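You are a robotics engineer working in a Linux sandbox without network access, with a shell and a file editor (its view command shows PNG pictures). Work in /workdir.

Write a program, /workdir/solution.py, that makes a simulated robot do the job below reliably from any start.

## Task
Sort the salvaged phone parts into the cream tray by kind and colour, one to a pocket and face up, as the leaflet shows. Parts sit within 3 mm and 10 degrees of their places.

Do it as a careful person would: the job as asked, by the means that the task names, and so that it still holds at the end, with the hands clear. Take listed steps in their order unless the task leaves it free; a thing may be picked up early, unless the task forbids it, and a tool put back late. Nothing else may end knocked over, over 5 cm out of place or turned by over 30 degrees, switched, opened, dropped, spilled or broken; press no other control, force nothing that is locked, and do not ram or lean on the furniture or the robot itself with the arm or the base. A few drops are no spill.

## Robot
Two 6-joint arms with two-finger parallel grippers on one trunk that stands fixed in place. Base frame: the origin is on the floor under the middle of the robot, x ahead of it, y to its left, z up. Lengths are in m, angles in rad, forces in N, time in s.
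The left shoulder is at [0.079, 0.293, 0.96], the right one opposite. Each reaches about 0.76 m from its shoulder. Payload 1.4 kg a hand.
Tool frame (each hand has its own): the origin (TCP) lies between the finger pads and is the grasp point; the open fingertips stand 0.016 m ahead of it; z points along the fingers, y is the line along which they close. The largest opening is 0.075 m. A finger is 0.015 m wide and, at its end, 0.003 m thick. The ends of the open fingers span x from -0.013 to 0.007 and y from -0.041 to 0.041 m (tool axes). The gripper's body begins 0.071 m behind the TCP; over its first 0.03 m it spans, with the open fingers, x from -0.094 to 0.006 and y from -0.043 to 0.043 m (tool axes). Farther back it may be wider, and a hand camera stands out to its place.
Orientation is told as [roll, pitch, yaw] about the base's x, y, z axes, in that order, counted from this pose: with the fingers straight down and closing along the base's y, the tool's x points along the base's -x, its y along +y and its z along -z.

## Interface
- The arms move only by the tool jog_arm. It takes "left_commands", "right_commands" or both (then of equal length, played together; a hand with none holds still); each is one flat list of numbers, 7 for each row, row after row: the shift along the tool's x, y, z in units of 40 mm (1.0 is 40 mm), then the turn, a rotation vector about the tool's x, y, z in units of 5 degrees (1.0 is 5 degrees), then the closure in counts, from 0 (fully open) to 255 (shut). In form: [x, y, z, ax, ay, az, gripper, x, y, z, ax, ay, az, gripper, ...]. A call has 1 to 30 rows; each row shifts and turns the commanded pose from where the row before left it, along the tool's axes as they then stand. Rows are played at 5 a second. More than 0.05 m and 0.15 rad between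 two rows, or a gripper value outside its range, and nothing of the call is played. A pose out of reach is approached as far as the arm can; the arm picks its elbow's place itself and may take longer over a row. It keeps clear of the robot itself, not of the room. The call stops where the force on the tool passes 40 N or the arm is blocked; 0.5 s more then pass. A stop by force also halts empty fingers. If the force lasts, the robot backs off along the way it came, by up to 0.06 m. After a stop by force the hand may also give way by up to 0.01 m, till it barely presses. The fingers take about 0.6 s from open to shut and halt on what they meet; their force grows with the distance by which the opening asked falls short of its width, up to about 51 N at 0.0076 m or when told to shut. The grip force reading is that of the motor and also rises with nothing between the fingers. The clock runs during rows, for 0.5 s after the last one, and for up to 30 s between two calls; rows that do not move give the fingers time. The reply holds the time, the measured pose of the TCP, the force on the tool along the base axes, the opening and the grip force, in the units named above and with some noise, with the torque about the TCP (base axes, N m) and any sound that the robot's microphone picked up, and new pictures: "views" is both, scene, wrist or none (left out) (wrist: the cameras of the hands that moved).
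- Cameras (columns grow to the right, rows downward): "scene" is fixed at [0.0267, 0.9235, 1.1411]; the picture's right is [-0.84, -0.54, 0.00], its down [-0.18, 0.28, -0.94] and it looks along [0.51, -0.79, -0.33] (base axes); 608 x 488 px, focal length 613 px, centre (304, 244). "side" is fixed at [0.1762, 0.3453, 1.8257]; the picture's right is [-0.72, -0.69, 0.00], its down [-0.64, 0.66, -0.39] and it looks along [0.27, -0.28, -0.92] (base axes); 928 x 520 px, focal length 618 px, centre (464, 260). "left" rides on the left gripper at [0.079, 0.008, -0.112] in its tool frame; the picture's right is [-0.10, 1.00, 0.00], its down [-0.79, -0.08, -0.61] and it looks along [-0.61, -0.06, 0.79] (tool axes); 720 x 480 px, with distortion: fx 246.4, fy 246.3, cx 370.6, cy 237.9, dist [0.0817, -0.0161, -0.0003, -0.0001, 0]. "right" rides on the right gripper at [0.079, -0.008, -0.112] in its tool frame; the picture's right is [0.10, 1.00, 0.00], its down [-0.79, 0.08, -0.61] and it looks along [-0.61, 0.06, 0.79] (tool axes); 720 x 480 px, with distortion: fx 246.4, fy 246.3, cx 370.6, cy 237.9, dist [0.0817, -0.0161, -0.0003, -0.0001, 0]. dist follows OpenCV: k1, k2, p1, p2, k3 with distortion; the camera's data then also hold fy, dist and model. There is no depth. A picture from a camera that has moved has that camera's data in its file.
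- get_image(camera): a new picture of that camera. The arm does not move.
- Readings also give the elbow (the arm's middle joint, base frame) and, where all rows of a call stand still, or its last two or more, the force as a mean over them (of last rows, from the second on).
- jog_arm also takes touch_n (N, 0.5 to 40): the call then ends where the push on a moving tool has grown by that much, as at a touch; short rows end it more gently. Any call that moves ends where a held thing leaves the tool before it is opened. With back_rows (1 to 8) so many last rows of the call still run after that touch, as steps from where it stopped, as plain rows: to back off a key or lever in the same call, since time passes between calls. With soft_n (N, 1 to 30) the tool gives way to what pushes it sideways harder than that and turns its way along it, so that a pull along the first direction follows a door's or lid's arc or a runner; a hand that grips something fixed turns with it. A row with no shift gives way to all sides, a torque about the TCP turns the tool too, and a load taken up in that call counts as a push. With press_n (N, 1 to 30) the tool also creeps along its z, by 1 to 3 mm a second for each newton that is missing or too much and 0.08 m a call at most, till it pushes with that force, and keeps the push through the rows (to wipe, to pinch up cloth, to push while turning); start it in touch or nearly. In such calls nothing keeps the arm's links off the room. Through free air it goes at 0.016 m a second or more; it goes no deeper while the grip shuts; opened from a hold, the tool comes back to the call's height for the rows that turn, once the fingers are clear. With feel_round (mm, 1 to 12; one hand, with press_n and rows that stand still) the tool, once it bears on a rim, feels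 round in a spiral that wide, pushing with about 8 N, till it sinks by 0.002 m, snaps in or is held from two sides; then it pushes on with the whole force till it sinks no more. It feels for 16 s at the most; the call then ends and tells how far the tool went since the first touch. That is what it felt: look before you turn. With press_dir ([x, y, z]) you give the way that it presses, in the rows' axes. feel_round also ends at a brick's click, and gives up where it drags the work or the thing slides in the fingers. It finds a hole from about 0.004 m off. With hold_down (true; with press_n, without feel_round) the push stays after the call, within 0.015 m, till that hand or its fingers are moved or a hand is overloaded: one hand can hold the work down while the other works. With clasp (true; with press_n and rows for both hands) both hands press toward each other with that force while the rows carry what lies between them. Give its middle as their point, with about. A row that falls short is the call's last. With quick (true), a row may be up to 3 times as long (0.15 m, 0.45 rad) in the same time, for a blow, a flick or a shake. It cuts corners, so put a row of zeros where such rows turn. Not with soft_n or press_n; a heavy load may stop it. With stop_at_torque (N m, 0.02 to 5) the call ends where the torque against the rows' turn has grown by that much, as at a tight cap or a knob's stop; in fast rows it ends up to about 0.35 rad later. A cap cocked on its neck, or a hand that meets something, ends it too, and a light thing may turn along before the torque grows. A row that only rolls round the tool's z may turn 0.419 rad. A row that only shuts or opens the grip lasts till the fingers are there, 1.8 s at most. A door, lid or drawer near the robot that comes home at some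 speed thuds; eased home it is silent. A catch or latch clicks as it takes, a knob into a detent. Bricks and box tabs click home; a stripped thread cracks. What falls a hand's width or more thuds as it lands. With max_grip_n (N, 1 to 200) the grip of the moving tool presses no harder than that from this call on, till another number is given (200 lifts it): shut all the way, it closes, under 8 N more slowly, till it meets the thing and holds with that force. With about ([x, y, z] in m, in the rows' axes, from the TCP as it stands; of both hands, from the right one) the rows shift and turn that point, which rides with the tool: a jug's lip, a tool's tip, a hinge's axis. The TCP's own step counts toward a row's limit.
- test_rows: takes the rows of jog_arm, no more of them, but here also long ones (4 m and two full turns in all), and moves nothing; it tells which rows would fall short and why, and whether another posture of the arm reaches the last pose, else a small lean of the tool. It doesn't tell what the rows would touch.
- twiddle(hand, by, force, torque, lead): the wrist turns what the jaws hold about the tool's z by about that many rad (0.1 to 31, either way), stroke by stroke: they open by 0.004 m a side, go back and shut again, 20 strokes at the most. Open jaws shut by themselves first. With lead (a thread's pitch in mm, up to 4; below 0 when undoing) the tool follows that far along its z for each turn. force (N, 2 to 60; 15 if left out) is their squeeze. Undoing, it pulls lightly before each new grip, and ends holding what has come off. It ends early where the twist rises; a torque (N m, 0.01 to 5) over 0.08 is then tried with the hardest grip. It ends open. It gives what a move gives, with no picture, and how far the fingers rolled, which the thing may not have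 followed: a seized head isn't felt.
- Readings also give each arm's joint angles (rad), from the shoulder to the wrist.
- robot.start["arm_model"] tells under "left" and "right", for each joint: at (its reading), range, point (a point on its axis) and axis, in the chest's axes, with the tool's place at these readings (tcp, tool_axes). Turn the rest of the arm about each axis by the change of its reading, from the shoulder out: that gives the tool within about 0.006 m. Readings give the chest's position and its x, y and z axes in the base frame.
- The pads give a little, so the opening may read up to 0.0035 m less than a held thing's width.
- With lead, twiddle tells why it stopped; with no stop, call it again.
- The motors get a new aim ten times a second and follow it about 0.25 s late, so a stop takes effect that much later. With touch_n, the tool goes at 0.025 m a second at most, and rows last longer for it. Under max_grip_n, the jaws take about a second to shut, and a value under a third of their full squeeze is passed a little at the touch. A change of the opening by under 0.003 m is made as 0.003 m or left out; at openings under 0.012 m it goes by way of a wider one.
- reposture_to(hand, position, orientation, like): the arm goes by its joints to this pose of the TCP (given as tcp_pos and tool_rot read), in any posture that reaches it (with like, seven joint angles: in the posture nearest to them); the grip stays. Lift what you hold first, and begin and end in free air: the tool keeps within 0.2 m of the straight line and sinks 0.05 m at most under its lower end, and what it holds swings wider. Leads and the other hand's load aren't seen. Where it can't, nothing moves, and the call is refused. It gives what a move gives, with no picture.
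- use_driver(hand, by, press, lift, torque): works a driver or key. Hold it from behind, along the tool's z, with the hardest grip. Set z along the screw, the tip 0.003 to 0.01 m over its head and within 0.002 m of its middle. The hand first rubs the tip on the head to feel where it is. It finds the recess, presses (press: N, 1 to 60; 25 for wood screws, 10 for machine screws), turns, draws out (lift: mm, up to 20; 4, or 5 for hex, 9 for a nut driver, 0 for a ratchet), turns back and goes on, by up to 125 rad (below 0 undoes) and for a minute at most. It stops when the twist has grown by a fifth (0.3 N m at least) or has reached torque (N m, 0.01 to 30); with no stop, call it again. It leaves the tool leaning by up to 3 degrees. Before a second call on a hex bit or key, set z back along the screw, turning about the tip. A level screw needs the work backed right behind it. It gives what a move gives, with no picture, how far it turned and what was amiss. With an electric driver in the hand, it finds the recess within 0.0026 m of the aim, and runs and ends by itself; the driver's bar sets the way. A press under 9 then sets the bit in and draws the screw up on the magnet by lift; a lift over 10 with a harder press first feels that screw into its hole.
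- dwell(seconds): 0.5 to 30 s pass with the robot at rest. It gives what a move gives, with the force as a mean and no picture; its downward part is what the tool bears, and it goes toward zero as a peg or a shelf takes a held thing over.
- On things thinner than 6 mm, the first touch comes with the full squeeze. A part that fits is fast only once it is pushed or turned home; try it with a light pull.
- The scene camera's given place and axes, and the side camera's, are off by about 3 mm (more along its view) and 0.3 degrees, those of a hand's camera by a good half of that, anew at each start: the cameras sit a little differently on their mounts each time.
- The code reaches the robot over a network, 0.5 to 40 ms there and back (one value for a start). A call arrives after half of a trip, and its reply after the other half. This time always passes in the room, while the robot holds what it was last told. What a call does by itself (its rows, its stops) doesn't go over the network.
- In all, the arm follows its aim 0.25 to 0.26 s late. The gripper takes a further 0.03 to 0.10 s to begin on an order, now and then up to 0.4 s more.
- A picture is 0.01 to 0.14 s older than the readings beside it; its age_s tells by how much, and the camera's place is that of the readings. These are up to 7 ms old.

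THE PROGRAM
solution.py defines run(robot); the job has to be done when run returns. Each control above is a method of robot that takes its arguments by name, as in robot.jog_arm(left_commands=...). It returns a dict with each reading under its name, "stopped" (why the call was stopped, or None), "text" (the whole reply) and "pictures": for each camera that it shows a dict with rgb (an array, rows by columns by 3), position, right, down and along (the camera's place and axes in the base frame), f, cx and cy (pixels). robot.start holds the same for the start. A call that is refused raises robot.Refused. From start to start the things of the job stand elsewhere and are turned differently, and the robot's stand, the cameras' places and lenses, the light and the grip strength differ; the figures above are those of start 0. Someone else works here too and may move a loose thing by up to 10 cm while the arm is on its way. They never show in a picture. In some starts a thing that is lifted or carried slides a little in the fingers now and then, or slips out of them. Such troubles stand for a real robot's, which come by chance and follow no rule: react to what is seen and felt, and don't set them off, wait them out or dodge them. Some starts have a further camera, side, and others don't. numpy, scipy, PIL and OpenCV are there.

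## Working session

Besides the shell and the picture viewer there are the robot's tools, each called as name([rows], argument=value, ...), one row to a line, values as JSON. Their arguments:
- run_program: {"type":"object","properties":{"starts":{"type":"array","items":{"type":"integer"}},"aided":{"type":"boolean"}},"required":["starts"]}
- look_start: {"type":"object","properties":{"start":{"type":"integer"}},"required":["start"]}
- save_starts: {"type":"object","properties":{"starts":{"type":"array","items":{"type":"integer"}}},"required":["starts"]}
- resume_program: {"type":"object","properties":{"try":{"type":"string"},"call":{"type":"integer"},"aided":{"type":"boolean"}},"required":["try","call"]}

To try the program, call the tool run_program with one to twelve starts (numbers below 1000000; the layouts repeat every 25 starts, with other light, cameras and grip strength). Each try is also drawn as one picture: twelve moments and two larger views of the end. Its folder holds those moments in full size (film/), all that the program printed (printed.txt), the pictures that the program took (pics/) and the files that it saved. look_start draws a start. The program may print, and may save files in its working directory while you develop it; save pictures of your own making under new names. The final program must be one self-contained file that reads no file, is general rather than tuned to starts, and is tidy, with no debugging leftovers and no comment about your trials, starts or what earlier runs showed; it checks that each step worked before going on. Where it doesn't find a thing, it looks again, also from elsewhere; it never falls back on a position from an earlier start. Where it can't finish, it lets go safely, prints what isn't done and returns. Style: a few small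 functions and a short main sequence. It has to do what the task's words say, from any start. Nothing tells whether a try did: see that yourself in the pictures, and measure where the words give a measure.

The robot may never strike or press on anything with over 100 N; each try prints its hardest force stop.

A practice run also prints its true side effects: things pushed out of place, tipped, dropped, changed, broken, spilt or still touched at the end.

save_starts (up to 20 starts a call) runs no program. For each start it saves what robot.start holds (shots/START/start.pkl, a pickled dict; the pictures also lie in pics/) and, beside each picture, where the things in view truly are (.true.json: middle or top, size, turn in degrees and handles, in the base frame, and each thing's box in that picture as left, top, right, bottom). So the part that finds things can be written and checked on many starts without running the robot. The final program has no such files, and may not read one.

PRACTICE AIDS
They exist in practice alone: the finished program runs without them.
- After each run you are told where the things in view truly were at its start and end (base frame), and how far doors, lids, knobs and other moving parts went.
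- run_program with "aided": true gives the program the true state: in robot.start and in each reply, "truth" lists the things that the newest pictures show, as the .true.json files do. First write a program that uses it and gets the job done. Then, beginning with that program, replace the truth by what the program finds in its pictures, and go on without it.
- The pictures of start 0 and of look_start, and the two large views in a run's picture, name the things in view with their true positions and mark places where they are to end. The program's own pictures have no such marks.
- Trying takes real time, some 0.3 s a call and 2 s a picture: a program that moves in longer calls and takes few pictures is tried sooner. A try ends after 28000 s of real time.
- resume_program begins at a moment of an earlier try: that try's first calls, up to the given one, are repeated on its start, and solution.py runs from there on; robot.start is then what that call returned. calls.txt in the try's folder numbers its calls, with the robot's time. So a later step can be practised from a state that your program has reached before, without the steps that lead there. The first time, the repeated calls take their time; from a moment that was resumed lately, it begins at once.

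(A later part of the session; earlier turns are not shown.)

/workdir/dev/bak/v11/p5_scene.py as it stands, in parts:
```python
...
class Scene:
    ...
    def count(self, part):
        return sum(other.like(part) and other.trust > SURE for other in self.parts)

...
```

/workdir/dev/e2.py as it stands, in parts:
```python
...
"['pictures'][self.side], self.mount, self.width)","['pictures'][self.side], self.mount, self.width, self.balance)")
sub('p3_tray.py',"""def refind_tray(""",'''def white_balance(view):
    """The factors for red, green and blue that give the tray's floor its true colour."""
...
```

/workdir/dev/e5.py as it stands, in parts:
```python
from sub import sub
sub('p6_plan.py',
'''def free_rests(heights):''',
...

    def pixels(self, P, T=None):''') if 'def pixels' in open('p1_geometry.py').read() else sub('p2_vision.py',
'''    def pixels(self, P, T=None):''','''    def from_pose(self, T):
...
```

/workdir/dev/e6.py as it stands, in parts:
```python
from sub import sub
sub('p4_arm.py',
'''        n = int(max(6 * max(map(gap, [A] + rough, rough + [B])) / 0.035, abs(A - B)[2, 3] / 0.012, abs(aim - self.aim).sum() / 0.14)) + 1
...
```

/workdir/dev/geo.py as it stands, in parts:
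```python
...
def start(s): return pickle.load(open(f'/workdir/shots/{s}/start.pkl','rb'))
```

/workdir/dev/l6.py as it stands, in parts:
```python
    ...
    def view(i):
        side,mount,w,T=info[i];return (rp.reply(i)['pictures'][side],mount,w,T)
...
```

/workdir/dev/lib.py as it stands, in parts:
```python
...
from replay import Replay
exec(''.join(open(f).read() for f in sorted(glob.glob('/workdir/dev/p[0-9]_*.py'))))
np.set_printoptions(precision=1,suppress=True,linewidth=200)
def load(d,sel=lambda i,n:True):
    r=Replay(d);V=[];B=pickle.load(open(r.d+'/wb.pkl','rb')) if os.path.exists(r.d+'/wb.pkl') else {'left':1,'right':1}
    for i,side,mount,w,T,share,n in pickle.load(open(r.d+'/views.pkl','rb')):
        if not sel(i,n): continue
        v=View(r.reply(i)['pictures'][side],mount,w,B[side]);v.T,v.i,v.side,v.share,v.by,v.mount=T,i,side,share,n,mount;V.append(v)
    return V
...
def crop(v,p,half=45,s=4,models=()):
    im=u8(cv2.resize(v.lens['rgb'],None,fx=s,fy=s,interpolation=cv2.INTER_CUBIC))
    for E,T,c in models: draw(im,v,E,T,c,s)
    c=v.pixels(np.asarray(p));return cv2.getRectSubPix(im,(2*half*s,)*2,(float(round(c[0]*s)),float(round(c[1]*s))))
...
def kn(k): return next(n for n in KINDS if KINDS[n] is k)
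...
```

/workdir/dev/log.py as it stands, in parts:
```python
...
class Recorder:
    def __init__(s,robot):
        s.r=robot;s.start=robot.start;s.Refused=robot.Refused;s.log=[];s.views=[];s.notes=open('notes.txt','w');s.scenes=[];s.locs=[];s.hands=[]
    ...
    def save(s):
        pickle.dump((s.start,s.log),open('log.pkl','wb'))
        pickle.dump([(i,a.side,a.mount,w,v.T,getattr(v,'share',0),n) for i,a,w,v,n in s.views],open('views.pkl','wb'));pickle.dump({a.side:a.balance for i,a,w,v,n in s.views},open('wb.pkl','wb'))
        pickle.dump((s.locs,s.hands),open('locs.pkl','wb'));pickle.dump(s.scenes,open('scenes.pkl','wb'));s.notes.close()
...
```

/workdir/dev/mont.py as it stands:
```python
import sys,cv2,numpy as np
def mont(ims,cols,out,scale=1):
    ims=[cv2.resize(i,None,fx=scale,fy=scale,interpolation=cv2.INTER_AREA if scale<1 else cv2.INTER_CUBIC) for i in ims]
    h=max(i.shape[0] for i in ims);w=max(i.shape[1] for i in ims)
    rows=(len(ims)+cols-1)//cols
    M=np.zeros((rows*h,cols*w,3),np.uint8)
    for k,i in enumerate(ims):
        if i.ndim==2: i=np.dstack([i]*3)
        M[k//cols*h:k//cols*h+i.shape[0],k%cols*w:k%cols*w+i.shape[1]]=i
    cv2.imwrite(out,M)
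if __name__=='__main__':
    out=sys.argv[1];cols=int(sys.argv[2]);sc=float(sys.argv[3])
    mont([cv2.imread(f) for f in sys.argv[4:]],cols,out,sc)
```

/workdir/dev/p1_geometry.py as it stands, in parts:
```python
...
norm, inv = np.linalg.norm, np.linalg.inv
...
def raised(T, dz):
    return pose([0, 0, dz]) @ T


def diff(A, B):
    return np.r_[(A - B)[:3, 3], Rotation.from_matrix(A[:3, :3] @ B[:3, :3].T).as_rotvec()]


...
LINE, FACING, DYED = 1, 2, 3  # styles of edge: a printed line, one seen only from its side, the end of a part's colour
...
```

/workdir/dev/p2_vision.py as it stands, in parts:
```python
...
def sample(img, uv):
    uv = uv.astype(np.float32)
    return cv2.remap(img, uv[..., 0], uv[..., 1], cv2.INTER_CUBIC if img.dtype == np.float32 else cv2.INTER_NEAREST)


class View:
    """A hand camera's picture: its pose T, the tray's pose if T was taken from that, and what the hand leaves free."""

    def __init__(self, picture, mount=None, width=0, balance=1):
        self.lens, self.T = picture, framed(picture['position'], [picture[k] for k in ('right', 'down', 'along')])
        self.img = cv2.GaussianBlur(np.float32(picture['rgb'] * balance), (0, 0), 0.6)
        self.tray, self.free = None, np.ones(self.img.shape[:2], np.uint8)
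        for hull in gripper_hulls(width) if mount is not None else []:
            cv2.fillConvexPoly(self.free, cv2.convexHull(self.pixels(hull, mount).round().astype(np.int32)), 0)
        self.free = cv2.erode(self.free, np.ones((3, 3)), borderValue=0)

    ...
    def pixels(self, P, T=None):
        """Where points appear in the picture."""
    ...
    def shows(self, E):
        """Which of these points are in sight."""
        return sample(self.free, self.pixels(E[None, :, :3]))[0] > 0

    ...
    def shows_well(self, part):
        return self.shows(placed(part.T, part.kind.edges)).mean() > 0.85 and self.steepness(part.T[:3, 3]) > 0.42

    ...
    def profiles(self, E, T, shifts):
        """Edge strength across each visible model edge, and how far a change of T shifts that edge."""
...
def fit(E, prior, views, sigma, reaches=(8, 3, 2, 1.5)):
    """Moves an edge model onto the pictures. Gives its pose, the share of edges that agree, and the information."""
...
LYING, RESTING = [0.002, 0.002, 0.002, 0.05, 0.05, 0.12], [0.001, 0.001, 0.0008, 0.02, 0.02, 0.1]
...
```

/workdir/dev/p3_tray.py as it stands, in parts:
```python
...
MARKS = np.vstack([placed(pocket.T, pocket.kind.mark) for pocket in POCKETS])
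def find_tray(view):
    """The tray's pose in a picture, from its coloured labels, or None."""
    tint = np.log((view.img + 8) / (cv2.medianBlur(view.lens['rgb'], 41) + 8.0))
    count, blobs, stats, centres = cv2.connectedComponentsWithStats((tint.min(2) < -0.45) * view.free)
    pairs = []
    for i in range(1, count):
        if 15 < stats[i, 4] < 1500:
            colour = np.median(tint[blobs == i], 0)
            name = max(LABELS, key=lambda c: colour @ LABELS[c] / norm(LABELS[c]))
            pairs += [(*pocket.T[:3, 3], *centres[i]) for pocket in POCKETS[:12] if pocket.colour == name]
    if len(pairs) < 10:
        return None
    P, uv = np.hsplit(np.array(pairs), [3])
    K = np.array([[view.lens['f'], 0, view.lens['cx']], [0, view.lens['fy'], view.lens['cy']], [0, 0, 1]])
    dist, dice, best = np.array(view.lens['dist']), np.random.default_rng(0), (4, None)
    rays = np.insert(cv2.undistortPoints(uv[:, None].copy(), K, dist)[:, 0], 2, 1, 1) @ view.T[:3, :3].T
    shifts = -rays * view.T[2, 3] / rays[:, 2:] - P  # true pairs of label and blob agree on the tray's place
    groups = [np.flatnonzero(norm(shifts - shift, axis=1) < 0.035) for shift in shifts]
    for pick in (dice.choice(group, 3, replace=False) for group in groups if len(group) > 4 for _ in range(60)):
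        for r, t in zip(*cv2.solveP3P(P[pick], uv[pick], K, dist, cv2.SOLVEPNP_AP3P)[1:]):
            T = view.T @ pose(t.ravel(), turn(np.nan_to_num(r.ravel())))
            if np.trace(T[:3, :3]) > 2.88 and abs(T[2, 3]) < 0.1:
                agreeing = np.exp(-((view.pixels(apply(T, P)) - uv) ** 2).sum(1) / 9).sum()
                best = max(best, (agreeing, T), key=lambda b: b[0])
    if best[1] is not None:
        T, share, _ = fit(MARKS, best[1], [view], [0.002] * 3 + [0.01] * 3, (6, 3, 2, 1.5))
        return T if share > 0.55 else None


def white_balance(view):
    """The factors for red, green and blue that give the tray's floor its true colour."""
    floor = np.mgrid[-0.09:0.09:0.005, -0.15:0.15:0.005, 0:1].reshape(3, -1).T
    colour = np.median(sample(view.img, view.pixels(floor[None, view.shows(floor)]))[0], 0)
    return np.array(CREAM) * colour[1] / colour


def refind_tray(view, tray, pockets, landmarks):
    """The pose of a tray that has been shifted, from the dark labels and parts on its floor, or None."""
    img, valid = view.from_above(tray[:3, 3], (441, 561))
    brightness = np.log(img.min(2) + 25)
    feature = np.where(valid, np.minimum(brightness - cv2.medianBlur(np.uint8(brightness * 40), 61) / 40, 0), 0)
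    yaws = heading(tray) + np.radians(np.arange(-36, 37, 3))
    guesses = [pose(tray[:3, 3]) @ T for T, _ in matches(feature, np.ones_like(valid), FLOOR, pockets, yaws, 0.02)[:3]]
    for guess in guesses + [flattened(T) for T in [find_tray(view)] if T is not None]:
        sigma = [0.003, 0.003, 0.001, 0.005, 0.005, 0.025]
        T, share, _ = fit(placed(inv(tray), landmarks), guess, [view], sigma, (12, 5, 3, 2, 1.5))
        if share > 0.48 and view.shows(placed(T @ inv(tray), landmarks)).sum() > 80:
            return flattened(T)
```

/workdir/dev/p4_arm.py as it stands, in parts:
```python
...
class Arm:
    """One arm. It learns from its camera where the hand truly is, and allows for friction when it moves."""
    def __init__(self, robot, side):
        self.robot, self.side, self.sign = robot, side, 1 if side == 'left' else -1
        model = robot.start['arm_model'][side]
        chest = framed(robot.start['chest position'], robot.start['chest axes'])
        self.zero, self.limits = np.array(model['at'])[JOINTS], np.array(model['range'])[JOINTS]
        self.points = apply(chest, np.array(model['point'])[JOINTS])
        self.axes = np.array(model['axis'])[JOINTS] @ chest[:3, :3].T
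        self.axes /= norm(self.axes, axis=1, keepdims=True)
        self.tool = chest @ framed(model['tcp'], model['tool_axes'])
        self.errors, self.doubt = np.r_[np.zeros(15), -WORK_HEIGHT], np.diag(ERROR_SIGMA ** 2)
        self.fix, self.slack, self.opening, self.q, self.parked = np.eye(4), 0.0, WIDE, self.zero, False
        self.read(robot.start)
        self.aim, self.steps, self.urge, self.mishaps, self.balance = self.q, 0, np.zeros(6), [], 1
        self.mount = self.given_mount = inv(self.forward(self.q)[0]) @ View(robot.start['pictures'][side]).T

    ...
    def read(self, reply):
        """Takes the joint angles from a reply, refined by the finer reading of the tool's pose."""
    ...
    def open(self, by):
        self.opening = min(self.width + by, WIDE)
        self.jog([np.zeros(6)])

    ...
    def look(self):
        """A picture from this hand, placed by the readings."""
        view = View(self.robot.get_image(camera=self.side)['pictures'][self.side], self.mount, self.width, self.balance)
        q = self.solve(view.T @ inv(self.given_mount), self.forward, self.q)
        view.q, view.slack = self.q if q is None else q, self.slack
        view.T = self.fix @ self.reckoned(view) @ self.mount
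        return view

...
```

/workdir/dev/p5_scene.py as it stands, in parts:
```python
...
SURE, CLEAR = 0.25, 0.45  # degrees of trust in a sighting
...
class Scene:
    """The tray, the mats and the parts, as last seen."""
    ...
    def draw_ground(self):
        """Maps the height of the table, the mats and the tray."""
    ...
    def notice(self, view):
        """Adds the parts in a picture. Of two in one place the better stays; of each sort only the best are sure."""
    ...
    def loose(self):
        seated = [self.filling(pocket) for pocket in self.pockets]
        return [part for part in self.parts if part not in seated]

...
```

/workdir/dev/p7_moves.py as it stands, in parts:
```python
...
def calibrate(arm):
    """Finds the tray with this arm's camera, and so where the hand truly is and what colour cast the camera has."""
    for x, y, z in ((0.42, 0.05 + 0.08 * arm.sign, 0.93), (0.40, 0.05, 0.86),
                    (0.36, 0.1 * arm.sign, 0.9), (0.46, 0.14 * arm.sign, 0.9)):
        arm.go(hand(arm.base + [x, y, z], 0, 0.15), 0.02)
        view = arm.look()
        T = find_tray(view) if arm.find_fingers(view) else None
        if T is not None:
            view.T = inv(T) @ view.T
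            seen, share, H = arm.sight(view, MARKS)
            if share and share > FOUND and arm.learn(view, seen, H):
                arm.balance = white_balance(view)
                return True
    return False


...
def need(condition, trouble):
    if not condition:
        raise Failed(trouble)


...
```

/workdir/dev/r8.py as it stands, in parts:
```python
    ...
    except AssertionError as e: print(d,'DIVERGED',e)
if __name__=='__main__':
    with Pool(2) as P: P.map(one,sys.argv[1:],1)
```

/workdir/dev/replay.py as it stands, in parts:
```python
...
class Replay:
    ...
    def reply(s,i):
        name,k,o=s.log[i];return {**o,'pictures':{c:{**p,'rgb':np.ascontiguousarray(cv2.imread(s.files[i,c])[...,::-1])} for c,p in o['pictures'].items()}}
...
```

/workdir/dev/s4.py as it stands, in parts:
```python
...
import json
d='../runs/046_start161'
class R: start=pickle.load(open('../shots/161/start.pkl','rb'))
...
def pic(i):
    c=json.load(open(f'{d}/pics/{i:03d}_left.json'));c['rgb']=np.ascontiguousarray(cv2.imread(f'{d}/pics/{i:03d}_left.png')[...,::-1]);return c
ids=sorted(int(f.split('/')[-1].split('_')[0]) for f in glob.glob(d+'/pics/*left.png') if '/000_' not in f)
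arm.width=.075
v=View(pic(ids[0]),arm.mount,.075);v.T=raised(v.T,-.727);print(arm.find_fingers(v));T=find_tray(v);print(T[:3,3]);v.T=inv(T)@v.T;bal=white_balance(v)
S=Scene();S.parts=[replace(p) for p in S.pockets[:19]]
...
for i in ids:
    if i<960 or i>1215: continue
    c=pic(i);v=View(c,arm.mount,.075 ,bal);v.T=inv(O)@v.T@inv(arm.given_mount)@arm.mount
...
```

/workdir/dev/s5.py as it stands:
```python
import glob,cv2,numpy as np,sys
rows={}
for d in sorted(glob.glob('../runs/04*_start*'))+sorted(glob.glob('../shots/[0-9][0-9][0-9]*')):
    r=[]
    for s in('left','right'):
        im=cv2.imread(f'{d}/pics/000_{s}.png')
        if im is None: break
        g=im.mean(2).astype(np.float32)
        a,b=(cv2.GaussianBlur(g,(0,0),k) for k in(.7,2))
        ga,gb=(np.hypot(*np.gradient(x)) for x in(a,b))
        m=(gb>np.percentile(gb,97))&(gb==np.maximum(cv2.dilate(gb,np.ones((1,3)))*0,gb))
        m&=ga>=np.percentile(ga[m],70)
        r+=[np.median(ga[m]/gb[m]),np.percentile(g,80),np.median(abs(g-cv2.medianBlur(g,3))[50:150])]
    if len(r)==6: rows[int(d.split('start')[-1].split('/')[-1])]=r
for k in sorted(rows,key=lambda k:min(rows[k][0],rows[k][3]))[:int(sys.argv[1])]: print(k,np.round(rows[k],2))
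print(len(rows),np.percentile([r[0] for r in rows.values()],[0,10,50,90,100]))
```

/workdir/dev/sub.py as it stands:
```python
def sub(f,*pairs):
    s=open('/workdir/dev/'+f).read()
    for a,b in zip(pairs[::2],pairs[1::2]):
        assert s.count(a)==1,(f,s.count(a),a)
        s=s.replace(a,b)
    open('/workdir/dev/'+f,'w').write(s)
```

save_starts(starts=[340,341,342,343,344,345,346,347,348,349,350,351,352,353,354,355,356,357,358,359])

```text
shots/340: start.pkl, pics/000_scene.true.json, pics/000_right.true.json, pics/000_left.true.json, pics/000_side.true.json
shots/341: start.pkl, pics/000_scene.true.json, pics/000_right.true.json, pics/000_left.true.json, pics/000_side.true.json
shots/342: start.pkl, pics/000_scene.true.json, pics/000_right.true.json, pics/000_left.true.json, pics/000_side.true.json
shots/343: start.pkl, pics/000_scene.true.json, pics/000_right.true.json, pics/000_left.true.json, pics/000_side.true.json
shots/344: start.pkl, pics/000_scene.true.json, pics/000_right.true.json, pics/000_left.true.json, pics/000_side.true.json
shots/345: start.pkl, pics/000_scene.true.json, pics/000_right.true.json, pics/000_left.true.json, pics/000_side.true.json
shots/346: start.pkl, pics/000_scene.true.json, pics/000_right.true.json, pics/000_left.true.json, pics/000_side.true.json
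shots/347: start.pkl, pics/000_scene.true.json, pics/000_right.true.json, pics/000_left.true.json, pics/000_side.true.json
shots/348: start.pkl, pics/000_scene.true.json, pics/000_right.true.json, pics/000_left.true.json, pics/000_side.true.json
shots/349: start.pkl, pics/000_scene.true.json, pics/000_right.true.json, pics/000_left.true.json, pics/000_side.true.json
shots/350: start.pkl, pics/000_scene.true.json, pics/000_right.true.json, pics/000_left.true.json, pics/000_side.true.json
shots/351: start.pkl, pics/000_scene.true.json, pics/000_right.true.json, pics/000_left.true.json, pics/000_side.true.json
shots/352: start.pkl, pics/000_scene.true.json, pics/000_right.true.json, pics/000_left.true.json, pics/000_side.true.json
shots/353: start.pkl, pics/000_scene.true.json, pics/000_right.true.json, pics/000_left.true.json, pics/000_side.true.json
shots/354: start.pkl, pics/000_scene.true.json, pics/000_right.true.json, pics/000_left.true.json, pics/000_side.true.json
shots/355: start.pkl, pics/000_scene.true.json, pics/000_right.true.json, pics/000_left.true.json, pics/000_side.true.json
shots/356: start.pkl, pics/000_scene.true.json, pics/000_right.true.json, pics/000_left.true.json, pics/000_side.true.json
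shots/357: start.pkl, pics/000_scene.true.json, pics/000_right.true.json, pics/000_left.true.json, pics/000_side.true.json
shots/358: start.pkl, pics/000_scene.true.json, pics/000_right.true.json, pics/000_left.true.json, pics/000_side.true.json
shots/359: start.pkl, pics/000_scene.true.json, pics/000_right.true.json, pics/000_left.true.json, pics/000_side.true.json
```

```bash
cd /workdir/dev; python s5.py 16; cat > s6.py <<'E'
from lib import *
import json
# effect of sharpening on the share of label edges, for the calibration picture of each try
def tone(rgb,k):
    f=np.float32(rgb);a=cv2.GaussianBlur(f,(0,0),.6);return a+k*(a-cv2.GaussianBlur(f,(0,0),1.6))
for n in sys.argv[1:]:
    d=glob.glob(f'../runs/04*_start{n}')[-1]
    for side in('left','right'):
        f=sorted((f for f in glob.glob(f'{d}/pics/*{side}.json') if '/000_' not in f),key=lambda f:int(f.split('/')[-1].split('_')[0]))[0]
        c=json.load(open(f));c['rgb']=np.ascontiguousarray(cv2.imread(f[:-4]+'png')[...,::-1])
        class R: start=pickle.load(open('../shots/161/start.pkl','rb'))
        a=Arm(R,side);v=View(c,a.mount,.075);v.T=raised(v.T,-.727);T=find_tray(v)
        if T is None: print(n,side,None);continue
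        v.T=inv(T)@v.T;o=[]
        sh=np.arange(-3,3.1,.5)
        for k in(0,.5,1,1.5,2,3):
            v.img=tone(c['rgb'],k)
            S,_=v.profiles(MARKS[MARKS[:,7]!=LINE],np.eye(4),sh);pk=S.max(1);w=np.median(pk/(S.sum(1)/2+1e-6))
            o.append(f'{fit(MARKS,np.eye(4),[v],[.001]*3+[.003]*3,(2,1.5))[1]:.2f}/{w:.3f}')
        print(n,side,*o)
E
python s6.py 161 125 199 152 157 158 159 160 162 163
```

```text
322 [  1.69 123.     0.33   2.71 148.33   0.67]
161 [  1.71 142.67   0.33   2.   143.33   0.67]
312 [  2.41 183.67   0.67   1.73 208.33   0.67]
125 [  2.03 135.33   0.33   1.74 159.33   0.33]
333 [  2.16 180.67   0.67   1.75 170.     0.33]
305 [  1.76 142.     0.33   2.43 140.67   0.33]
336 [  1.76 172.33   0.33   2.06 155.     0.67]
317 [  1.78 144.     0.33   1.82 170.67   0.67]
199 [  1.79 126.67   1.     2.26 144.67   0.67]
152 [  1.81 154.67   1.     2.07 143.67   0.33]
354 [  1.81 157.33   0.33   1.85 114.     0.33]
144 [  2.18 190.67   0.33   1.83 184.     0.33]
114 [  1.96 154.67   0.67   1.83 134.67   1.  ]
358 [  1.83 213.     0.33   2.34 195.     1.  ]
337 [  1.94 164.33   0.33   1.83 188.33   0.33]
320 [  1.84 166.67   0.67   2.43 183.33   0.33]
124 [1.68903267 1.89186795 2.1082176  2.36361437 2.51699114]
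161 left 0.87/0.353 0.89/0.378 0.89/0.397 0.89/0.409 0.89/0.421 0.89/0.435
161 right 0.92/0.410 0.93/0.447 0.93/0.470 0.93/0.485 0.93/0.496 0.93/0.510
125 left 0.94/0.433 0.95/0.467 0.95/0.487 0.95/0.500 0.95/0.510 0.95/0.522
125 right 0.78/0.379 0.80/0.402 0.81/0.416 0.81/0.427 0.82/0.433 0.82/0.444
199 left 0.79/0.380 0.81/0.400 0.81/0.417 0.82/0.428 0.82/0.435 0.83/0.448
199 right 0.96/0.511 0.97/0.551 0.97/0.576 0.97/0.591 0.97/0.602 0.97/0.618
152 left 0.88/0.375 0.89/0.406 0.90/0.425 0.90/0.441 0.90/0.451 0.90/0.465
152 right 0.95/0.475 0.97/0.517 0.97/0.539 0.97/0.555 0.97/0.566 0.97/0.582
157 left 0.98/0.528 0.98/0.576 0.98/0.601 0.98/0.618 0.98/0.630 0.98/0.643
157 right 0.88/0.400 0.90/0.435 0.91/0.457 0.92/0.471 0.92/0.481 0.92/0.496
158 left 0.96/0.566 0.96/0.608 0.97/0.629 0.97/0.646 0.97/0.659 0.97/0.673
158 right 0.96/0.498 0.97/0.536 0.97/0.560 0.97/0.574 0.97/0.586 0.97/0.601
159 left 0.96/0.498 0.97/0.540 0.97/0.563 0.97/0.579 0.97/0.590 0.97/0.606
159 right 0.87/0.399 0.89/0.432 0.90/0.454 0.91/0.467 0.91/0.479 0.91/0.495
160 left 0.95/0.499 0.96/0.536 0.97/0.558 0.97/0.572 0.97/0.582 0.97/0.596
160 right 0.96/0.460 0.96/0.496 0.96/0.517 0.96/0.532 0.96/0.542 0.96/0.555
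162 left 0.95/0.450 0.96/0.492 0.96/0.512 0.96/0.528 0.96/0.540 0.96/0.556
162 right 0.97/0.577 0.97/0.620 0.97/0.646 0.97/0.664 0.97/0.675 0.97/0.694
163 left 0.97/0.500 0.97/0.536 0.97/0.559 0.97/0.573 0.97/0.582 0.97/0.593
163 right 0.93/0.456 0.95/0.491 0.95/0.512 0.95/0.524 0.95/0.532 0.95/0.543
```

```bash
cd /workdir/dev; cat > s7.py <<'E'
from lib import *
import json
d='../runs/046_start161'
out,mount,bal=pickle.load(open('s4.pkl','rb'))
def pic(i):
    c=json.load(open(f'{d}/pics/{i:03d}_left.json'));c['rgb']=np.ascontiguousarray(cv2.imread(f'{d}/pics/{i:03d}_left.png')[...,::-1]);return c
def tone(rgb,k,g=1):
    f=np.float32(rgb*bal*g);a=cv2.GaussianBlur(f,(0,0),.6);return a+k*(a-cv2.GaussianBlur(f,(0,0),1.6))
S=Scene();S.parts=[replace(p) for p in S.pockets[:19]]
if __name__=='__main__':
  for i,(T,sh,_) in out.items():
    v=View(pic(i),mount,.075,bal);v.T=T;o=[]
    fl=np.mgrid[-0.09:0.0:0.005, 0.08:0.15:0.005, 0:1].reshape(3,-1).T
    lum=np.median(sample(v.img,v.pixels(fl[None,v.shows(fl)]))[0],0)
    for k,g in((0,1),(1,1),(2,1),(0,1.5),(1,1.5),(2,1.5)):
        v.img=tone(v.lens['rgb'],k,g)
        m=[fit(p.edges,p.T,[v],RESTING,(5,3,2,1.5))[1] for p in S.pockets[16:19] if v.shows_well(p)]
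        b=[fit(p.edges,p.T,[v],RESTING,(5,3,2,1.5))[1] for p in S.pockets[12:16] if v.shows_well(p)]
        o.append(f'{np.mean(m+[0]*(not m)):.2f}/{np.mean(b+[0]*(not b)):.2f}')
    print(i,round(sh,2),lum,*o)
E
python s7.py
```

```text
976 0.47 [88.6 82.2 72.9] 0.41/0.64 0.51/0.69 0.55/0.72 0.47/0.69 0.54/0.73 0.56/0.73
1015 0.45 [104.2  96.8  85.1] 0.53/0.60 0.62/0.67 0.65/0.70 0.56/0.66 0.64/0.72 0.66/0.72
1019 0.43 [102.8  94.5  82.9] 0.51/0.51 0.66/0.67 0.70/0.69 0.62/0.59 0.70/0.71 0.72/0.69
1023 0.51 [102.3  95.4  84.7] 0.54/0.59 0.57/0.65 0.57/0.67 0.59/0.67 0.59/0.69 0.58/0.70
1183 0.45 [94.8 87.8 76.4] 0.49/0.59 0.58/0.64 0.62/0.68 0.53/0.64 0.60/0.69 0.63/0.70
1195 0.45 [91.2 83.6 72.2] 0.46/0.58 0.55/0.64 0.61/0.66 0.54/0.65 0.62/0.68 0.65/0.68
1197 0.51 [90.7 81.7 71.7] 0.49/0.66 0.61/0.74 0.64/0.78 0.58/0.74 0.64/0.79 0.65/0.79
1199 0.5 [81.1 74.3 64.4] 0.40/0.70 0.53/0.79 0.57/0.82 0.50/0.78 0.58/0.82 0.58/0.82
1210 0.48 [103.4  94.6  82.3] 0.46/0.60 0.51/0.67 0.53/0.69 0.51/0.68 0.53/0.70 0.56/0.71
1214 0.5 [107.5  98.6  85.8] 0.35/0.60 0.40/0.65 0.43/0.67 0.41/0.66 0.42/0.69 0.45/0.71
```

```bash
cd /workdir/dev; cat > s8.py <<'E'
from lib import *
def tone(v,bal,k,g=1):
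    f=np.float32(v.lens['rgb']*bal*g);a=cv2.GaussianBlur(f,(0,0),.6);return a+k*(a-cv2.GaussianBlur(f,(0,0),1.6))
def crisp(v):
    S,_=v.profiles(MARKS[MARKS[:,7]!=LINE],np.eye(4),np.arange(-3,3.1,.5));return np.median(S.max(1)/(S.sum(1)/2+1e-6))
def floor(v,x=(-.09,.09),y=(-.15,.15)):
    fl=np.mgrid[x[0]:x[1]:.005,y[0]:y[1]:.005,0:1].reshape(3,-1).T;fl=fl[v.shows(fl)]
    return np.median(sample(v.img,v.pixels(fl[None]))[0],0)[1] if len(fl) else np.nan
if __name__=='__main__':
  rows=[]
  for d in sorted(glob.glob('../runs/04[1245]_start*')):
    d=d.split('/')[-1];locs,hands=pickle.load(open('../runs/'+d+'/locs.pkl','rb'))
    views=pickle.load(open('../runs/'+d+'/views.pkl','rb'))
    cal=[v[0] for v in views if v[1]=='left'][0]
    ML={l[0]:l for l in locs if l[1]=='module' and abs(l[5][0,3])<.1 and .08<l[5][1,3]<.15}
    V=load(d,lambda i,n:i==cal or i in ML)
    c=V[0];T=find_tray(c)
    if T is None: continue
    c.T=inv(T)@c.T
    r=(crisp(c),floor(c),np.nanmedian([floor(v,(-.09,0),(.08,.15)) for v in V[1:]]),np.median([v.img[...,1][v.free>0].mean() for v in V[1:]]),np.median([l[6] for l in ML.values()]),np.median([v.share or np.nan for v in V[1:]]))
    rows.append((r,d))
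  for r,d in sorted(rows,key=lambda r:r[0][4]): print(d,' '.join(f'{x:.2f}' if x<2 else f'{x:.0f}' for x in r))
E
OMP_NUM_THREADS=1 timeout 550 python s8.py
```

```text
045_start199 0.38 149 150 125 0.57 0.48
042_start151 0.57 194 177 130 0.60 0.62
044_start140 0.40 141 132 117 0.61 0.50
041_start117 0.42 134 128 115 0.61 0.54
045_start142 0.50 142 141 128 0.62 0.61
042_start121 0.43 175 147 134 0.62 0.51
041_start114 0.42 169 159 135 0.63 0.54
045_start153 0.57 180 162 138 0.63 0.61
045_start146 0.42 169 160 130 0.63 0.51
041_start109 0.53 237 199 175 0.63 0.59
045_start152 0.38 191 172 147 0.63 0.48
042_start129 0.54 206 192 158 0.64 0.60
041_start116 0.50 157 156 135 0.64 0.59
041_start113 0.46 164 148 131 0.64 0.58
042_start122 0.56 206 183 160 0.65 0.64
044_start141 0.58 220 182 161 0.65 0.59
045_start150 0.54 188 164 148 0.66 0.58
042_start127 0.41 173 165 138 0.66 0.54
044_start138 0.42 177 156 131 0.66 0.55
044_start135 0.55 185 167 142 0.66 0.59
044_start134 0.51 176 173 144 0.67 0.62
042_start125 0.43 170 137 133 0.68 0.55
041_start107 0.55 180 162 131 0.68 0.64
041_start118 0.47 185 155 135 0.68 0.59
041_start115 0.41 160 147 129 0.68 0.55
044_start143 0.54 214 201 170 0.68 0.60
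045_start145 0.54 168 178 151 0.68 0.62
041_start110 0.57 190 172 150 0.69 0.59
042_start131 0.40 174 181 143 0.69 0.54
044_start132 0.53 196 166 162 0.69 0.60
044_start139 0.53 151 155 134 0.69 0.60
042_start128 0.50 191 175 160 0.69 0.61
042_start123 0.56 185 148 140 0.69 0.64
044_start133 0.48 164 171 144 0.70 0.61
042_start120 0.51 183 171 143 0.70 0.60
044_start136 0.49 177 154 145 0.70 0.57
041_start111 0.52 184 161 146 0.71 0.62
041_start108 0.47 153 159 129 0.71 0.60
045_start147 0.47 176 174 147 0.71 0.62
045_start155 0.46 157 139 129 0.71 0.55
045_start154 0.48 176 149 126 0.72 0.61
044_start137 0.44 207 192 174 0.72 0.62
041_start112 0.49 213 150 138 0.72 0.64
044_start144 0.53 217 197 174 0.73 0.63
042_start130 0.45 208 192 159 0.73 0.57
045_start156 0.43 198 203 166 0.74 0.60
042_start119 0.52 185 130 131 0.75 0.63
045_start148 0.51 218 183 159 0.76 0.61
```

```bash
cd /workdir/dev; cat sub.py; python - <<'E'
def rep(f,a,b):
    s=open(f).read();assert s.count(a)==1,(f,a,s.count(a));open(f,'w').write(s.replace(a,b))
rep('p2_vision.py','''class View:
''','''def developed(rgb, balance=1, sharpening=0):
    """A picture with the camera's grain, colour cast and blur evened out, and its deep shadows lightened."""
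    fine, coarse = (cv2.GaussianBlur(np.float32(rgb * balance), (0, 0), blur) for blur in (0.6, 1.6))
    light = cv2.blur(cv2.dilate(coarse.max(2), np.ones((31, 31))), (41, 41))
    return np.maximum(fine + np.float32(sharpening) * (fine - coarse), 0) * (150 / light.clip(90, 150))[..., None]


class View:
''')
rep('p2_vision.py','def __init__(self, picture, mount=None, width=0, balance=1):','def __init__(self, picture, mount=None, width=0, corrections=()):')
rep('p2_vision.py',"self.img = cv2.GaussianBlur(np.float32(picture['rgb'] * balance), (0, 0), 0.6)","self.img = developed(picture['rgb'], *corrections)")
rep('p3_tray.py',"cv2.medianBlur(view.lens['rgb'], 41)","cv2.medianBlur(np.uint8(view.img.clip(0, 255)), 41)")
rep('p3_tray.py','''def refind_tray(''','''def sharpening(view):
    """How much a camera's pictures need sharpening, by how far it spreads the edges of the tray's labels."""
    S = view.profiles(MARKS[MARKS[:, 7] != LINE], np.eye(4), np.arange(-3, 3.1, 0.5))[0]
    spread = np.median(S.sum(1) / (S.max(1) + 1e-6)) / 2
    return np.clip(3 * (spread - 2.1), 0, 2)


def refind_tray(''')
rep('p4_arm.py',"self.aim, self.steps, self.urge, self.mishaps, self.balance = self.q, 0, np.zeros(6), [], 1","self.aim, self.steps, self.urge, self.mishaps, self.corrections = self.q, 0, np.zeros(6), [], ()")
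rep('p4_arm.py',"        view = View(self.robot.get_image(camera=self.side)['pictures'][self.side], self.mount, self.width, self.balance)\n","        picture = self.robot.get_image(camera=self.side)['pictures'][self.side]\n        view = View(picture, self.mount, self.width, self.corrections)\n")
rep('p6_plan.py',"arm.balance = white_balance(view)","arm.corrections = white_balance(view), sharpening(view)")
rep('p6_plan.py',"and so where the hand truly is and what colour cast the camera has.","and so where the hand truly is and what its pictures need.")
rep('log.py',"{a.side:a.balance for","{a.side:a.corrections for")
rep('lib.py',"v=View(r.reply(i)['pictures'][side],mount,w,B[side])","v=View(r.reply(i)['pictures'][side],mount,w,B[side] if isinstance(B[side],tuple) else (B[side],))")
E
cat > s9.py <<'E'
from lib import *
def old(v,bal): return cv2.GaussianBlur(np.float32(v.lens['rgb']*bal),(0,0),.6)
for d in sys.argv[1:]:
    d=glob.glob('../runs/04[1-5]_start'+d)[-1].split('/')[-1];B=pickle.load(open('../runs/'+d+'/wb.pkl','rb'))
    sc=pickle.load(open('../runs/'+d+'/scenes.pkl','rb'));first=sc[0][0]
    V=load(d,lambda i,n:i<first);K={}
    for side in B:
        c=next(v for v in V if v.side==side);c.img=developed(c.lens['rgb']);T=find_tray(c);c.T=inv(T)@c.T;K[side]=sharpening(c)
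    print(d,{s:round(float(k),2) for s,k in K.items()})
    for mode in('old','new'):
        S=Scene();S.mats=sc[0][1];S.draw_ground();t=time.time()
        for v in V:
            if v.by=='calibrate': continue
            v.img=old(v,B[v.side]) if mode=='old' else developed(v.lens['rgb'],B[v.side],K[v.side]);v.__dict__.pop('chart',None)
            S.notice(v)
        P=sorted(S.parts,key=lambda p:-p.trust)
        print('  ',mode,len([p for p in P if p.trust>SURE]),'med',round(np.median([p.trust for p in P[:20]]),2),[(str(p),round(p.trust,2)) for p in P[16:]],round(time.time()-t),'s',flush=True)
E
export OMP_NUM_THREADS=1; (timeout 560 python s9.py 199 140 125 > o1.txt &  timeout 560 python s9.py 152 117 144 > o2.txt; wait); cat o1.txt o2.txt | sed 's/np.float64//g'
```

```text
def sub(f,*pairs):
    s=open('/workdir/dev/'+f).read()
    for a,b in zip(pairs[::2],pairs[1::2]):
        assert s.count(a)==1,(f,s.count(a),a)
        s=s.replace(a,b)
    open('/workdir/dev/'+f,'w').write(s)
Traceback (most recent call last):
  File "<stdin>", line 26, in <module>
  File "<stdin>", line 2, in rep
AssertionError: ('p6_plan.py', 'arm.balance = white_balance(view)', 0)
Traceback (most recent call last):
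  File "/workdir/dev/s9.py", line 6, in <module>
    V=load(d,lambda i,n:i<first);K={}
  File "/workdir/dev/lib.py", line 10, in load
    v=View(r.reply(i)['pictures'][side],mount,w,B[side]);v.T,v.i,v.side,v.share,v.by,v.mount=T,i,side,share,n,mount;V.append(v)
  File "<string>", line 304, in __init__
TypeError: developed() takes from 1 to 3 positional arguments but 4 were given
Traceback (most recent call last):
  File "/workdir/dev/s9.py", line 6, in <module>
    V=load(d,lambda i,n:i<first);K={}
  File "/workdir/dev/lib.py", line 10, in load
    v=View(r.reply(i)['pictures'][side],mount,w,B[side]);v.T,v.i,v.side,v.share,v.by,v.mount=T,i,side,share,n,mount;V.append(v)
  File "<string>", line 304, in __init__
TypeError: developed() takes from 1 to 3 positional arguments but 4 were given
```

```bash
cd /workdir/dev; grep -n "white_balance(view)\|what colour cast" p*.py; python - <<'E'
from sub import sub
import glob
f=[f for f in glob.glob('p[0-9]_*.py') if 'arm.balance = white' in open(f).read()][0]
sub(f,"arm.balance = white_balance(view)","arm.corrections = white_balance(view), sharpening(view)","and so where the hand truly is and what colour cast the camera has.","and so where the hand truly is and what its pictures need.")
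sub('log.py',"{a.side:a.balance for","{a.side:a.corrections for")
sub('lib.py',"v=View(r.reply(i)['pictures'][side],mount,w,B[side])","v=View(r.reply(i)['pictures'][side],mount,w,B[side] if isinstance(B[side],tuple) else (B[side],))")
E
export OMP_NUM_THREADS=1; (timeout 560 python s9.py 199 140 125 > o1.txt &  timeout 560 python s9.py 152 117 144 > o2.txt; wait); cat o1.txt o2.txt | sed 's/np.float64//g'
```

```text
p3_tray.py:40:def white_balance(view):
p7_moves.py:64:    """Finds the tray with this arm's camera, and so where the hand truly is and what colour cast the camera has."""
p7_moves.py:74:                arm.balance = white_balance(view)
045_start199 {'left': 1.61, 'right': 0.0}
   old 20 med 0.53 [('module', (0.36)), ('purple holder', (0.35)), ('green board', (0.35)), ('green board', (0.33)), ('black board', (0.2)), ('black board', (0.16))] 125 s
   new 20 med 0.59 [('blue board', (0.45)), ('purple holder', (0.44)), ('green board', (0.4)), ('green board', (0.37)), ('black board', (0.2)), ('green board', (0.18)), ('black board', (0.17)), ('blue board', (0.16))] 116 s
044_start140 {'left': 1.31, 'right': 0.39}
   old 20 med 0.61 [('blue board', (0.47)), ('purple holder', (0.43)), ('green board', (0.38)), ('green board', (0.35)), ('black board', (0.18))] 99 s
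   new 20 med 0.7 [('blue board', (0.47)), ('green board', (0.42)), ('blue board', (0.42)), ('green board', (0.42)), ('black board', (0.21))] 121 s
045_start152 {'left': 1.67, 'right': 0.03}
   old 19 med 0.61 [('blue board', (0.45)), ('green board', (0.43)), ('green board', (0.41)), ('black board', (0.17))] 124 s
   new 19 med 0.65 [('blue board', (0.46)), ('green board', (0.45)), ('green board', (0.44)), ('green board', (0.18)), ('black board', (0.17)), ('black board', (0.16))] 120 s
041_start117 {'left': 0.76, 'right': 1.47}
   old 20 med 0.56 [('green board', (0.39)), ('purple holder', (0.36)), ('blue board', (0.34)), ('blue board', (0.3))] 93 s
   new 20 med 0.64 [('blue board', (0.45)), ('green board', (0.44)), ('green board', (0.38)), ('blue board', (0.35)), ('green board', (0.17)), ('black board', (0.16)), ('black board', (0.15))] 128 s
numpy/_core/fromnumeric.py:3860: RuntimeWarning: Mean of empty slice.
  return _methods._mean(a, axis=axis, dtype=dtype,
numpy/_core/_methods.py:144: RuntimeWarning: invalid value encountered in divide
  ret = ret.dtype.type(ret / rcount)
numpy/_core/fromnumeric.py:3860: RuntimeWarning: Mean of empty slice.
  return _methods._mean(a, axis=axis, dtype=dtype,
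numpy/_core/_methods.py:144: RuntimeWarning: invalid value encountered in divide
  ret = ret.dtype.type(ret / rcount)
```

```bash
cd /workdir/dev; sed -i "s#bal=white_balance(v)#bal=white_balance(v),sharpening(v);print(bal)#; s#if i<960 or i>1215#if i<960 or i>1030#" s4.py; export OMP_NUM_THREADS=1; timeout 300 python s4.py | tr '\n' ';'; cat > s10.py <<'E'
from lib import *
import json
d='../runs/046_start161'
out,mount,bal=pickle.load(open('s4.pkl','rb'))
def pic(i):
    c=json.load(open(f'{d}/pics/{i:03d}_left.json'));c['rgb']=np.ascontiguousarray(cv2.imread(f'{d}/pics/{i:03d}_left.png')[...,::-1]);return c
ims=[]
for i,(T,sh,_) in out.items():
    S=Scene();S.parts=[replace(p) for p in S.pockets[:19]];S.surveys=1;S.examined=[S.pockets[19].T]
    v=View(pic(i),mount,.075 if i>990 else .02,bal);v.T=T
    S.notice(v);L=S.loose()
    print(i,round(sh,2),[(kn(p.kind),diff(p.T,S.pockets[19].T)*1e3,round(p.trust,2)) for p in L])
    im=crop(v,S.pockets[19].T[:3,3],36,4,[(p.edges,p.T,(0,255,0)) for p in L]);im=cv2.convertScaleAbs(im,alpha=1.7);cv2.putText(im,str(i),(3,14),0,.5,(255,255,255));ims.append(im)
mont(ims,5,'m1.png')
E
timeout 250 python s10.py
```

```text
True;[0.5 0.2 0. ];(array([0.9, 1. , 1.1]), np.float64(2.0));971 0.16;974 0.53;976 0.56;979 0.48;981 0.4;983 0.42;995 0.48;997 0.47;999 0.51;1001 0.44;1004 0.44;1015 0.52;1017 0.46;1019 0.53;1023 0.56;974 0.53 []
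976 0.56 [('module', array([  3.9,   0.1,   3.6,  -3.1, -21.9,  63.7]), np.float64(0.4))]
979 0.48 [('down', array([  12.6, -138.3,    3.9,   -3.2,   -1.9, 2995.2]), 0.25)]
995 0.48 [('down', array([  -8.4,    2.5,    3.1,  -16.6,    1.9, 3134.9]), np.float64(0.52)), ('down', array([  13.1, -139.3,    3.4,  -10.8,   -9.4,   41.9]), 0.25), ('board', array([  75.8,    1.3,    7.5,   33.1,    1.8, 3117.8]), np.float64(0.19))]
997 0.47 [('side', array([   -2.7,     0.8,    -0.1,    -1. ,   -11.7, -3140.7]), np.float64(0.31))]
999 0.51 [('side', array([  -2.6,    0.6,   -0. ,    3.2,   10. , 3104.5]), np.float64(0.31))]
1001 0.44 [('side', array([  -2.9,    1.1,   -0.1,   36.1,    1.8, 3099.7]), np.float64(0.42)), ('down', array([  23.1, -141.6,    2.4,  -16.5,   -9.1,   -2.2]), 0.25)]
1004 0.44 []
1015 0.52 [('down', array([  16.3, -139.6,    2.9,   -2. ,    8.2,  -40.4]), np.float64(0.42))]
1017 0.46 [('board', array([  123.6,   133.4,     9.5,  -694.2,  -641.5, -1320. ]), 0.25)]
1019 0.53 []
1023 0.56 [('down', array([  23.7, -150.2,   -0. ,    0.3,   -1.7,  -34.4]), np.float64(0.47)), ('side', array([  -3.1,    0.6,    0.2,   48. ,   24.3, 3117.2]), 0.25)]
```

View /workdir/dev/m1.png

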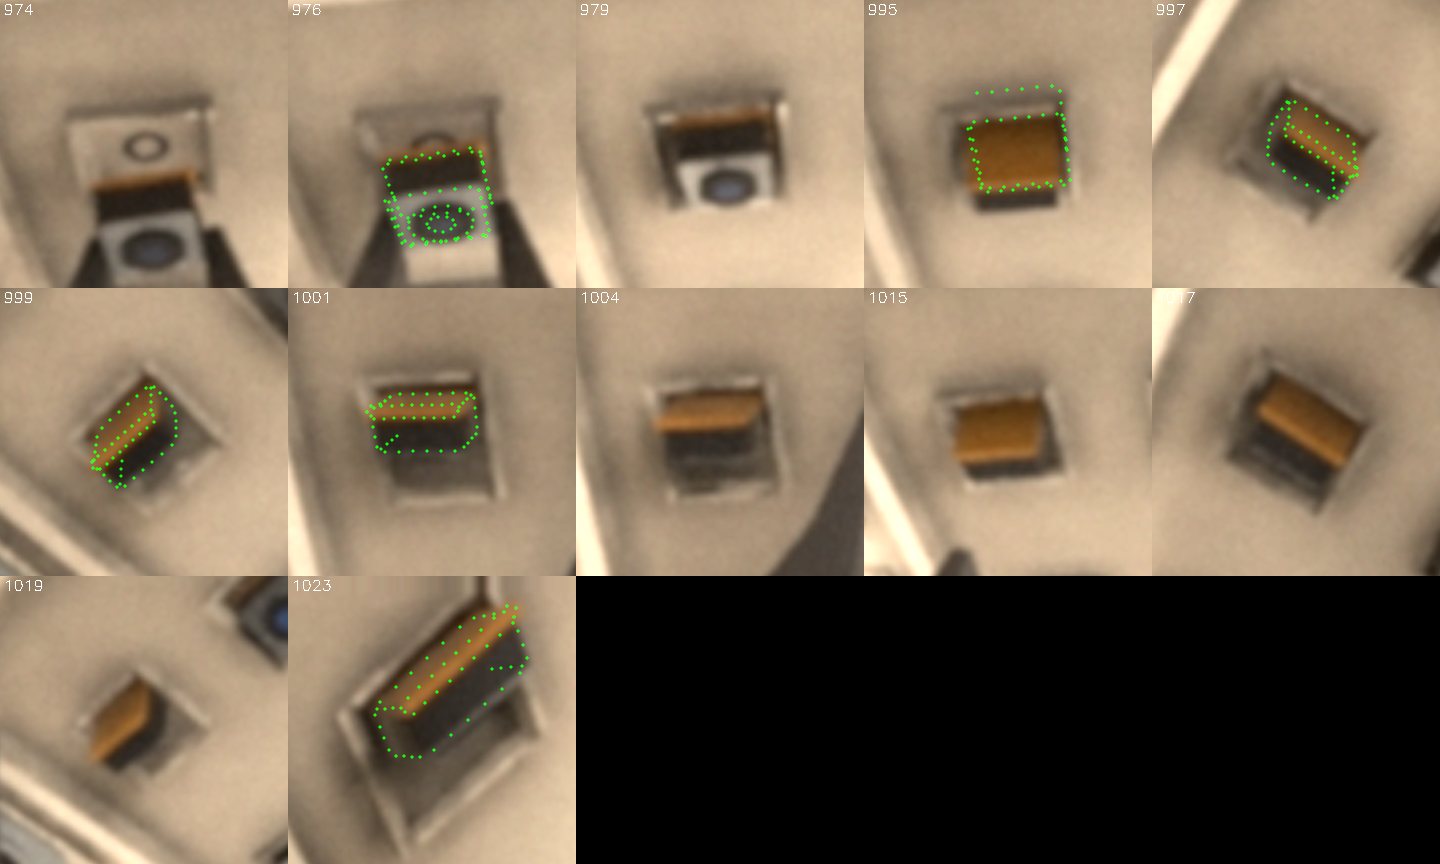

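```bash
cd /workdir/dev; grep -H -A6 "PLAN down" ../runs/0[34]*_start*/notes.txt | grep "PLAN down\|shut\|FAILED" | cut -c9-170 | head -50; echo; grep -c "PLAN side" ../runs/04*_start*/notes.txt | grep -v ":0" | tr '\n' ' '
```

```text
033_start75/notes.txt:419 PLAN down [-157.6  -42.7   -6.8   -7.8    2.   522.6] 0.71 ('left', 50, 3, 0) to [-17.4 135.5   0. ] s 0.4
033_start75/notes.txt-428    shut 13.2 tip [-157.6  -43.1   -5.3]
036_start76/notes.txt:1779 PLAN down [-144.6  -65.9   -6.8   -0.1    2.4 1349.2] 0.83 ('right', 50, 0, 0) to [-69.8  97.1  -0.5] s 0.3
036_start76/notes.txt-1787    shut 13.2 tip [-144.9  -64.7   -4.6]

../runs/041_start109/notes.txt:2 ../runs/041_start114/notes.txt:4 ../runs/044_start135/notes.txt:2 ../runs/044_start139/notes.txt:2 
```

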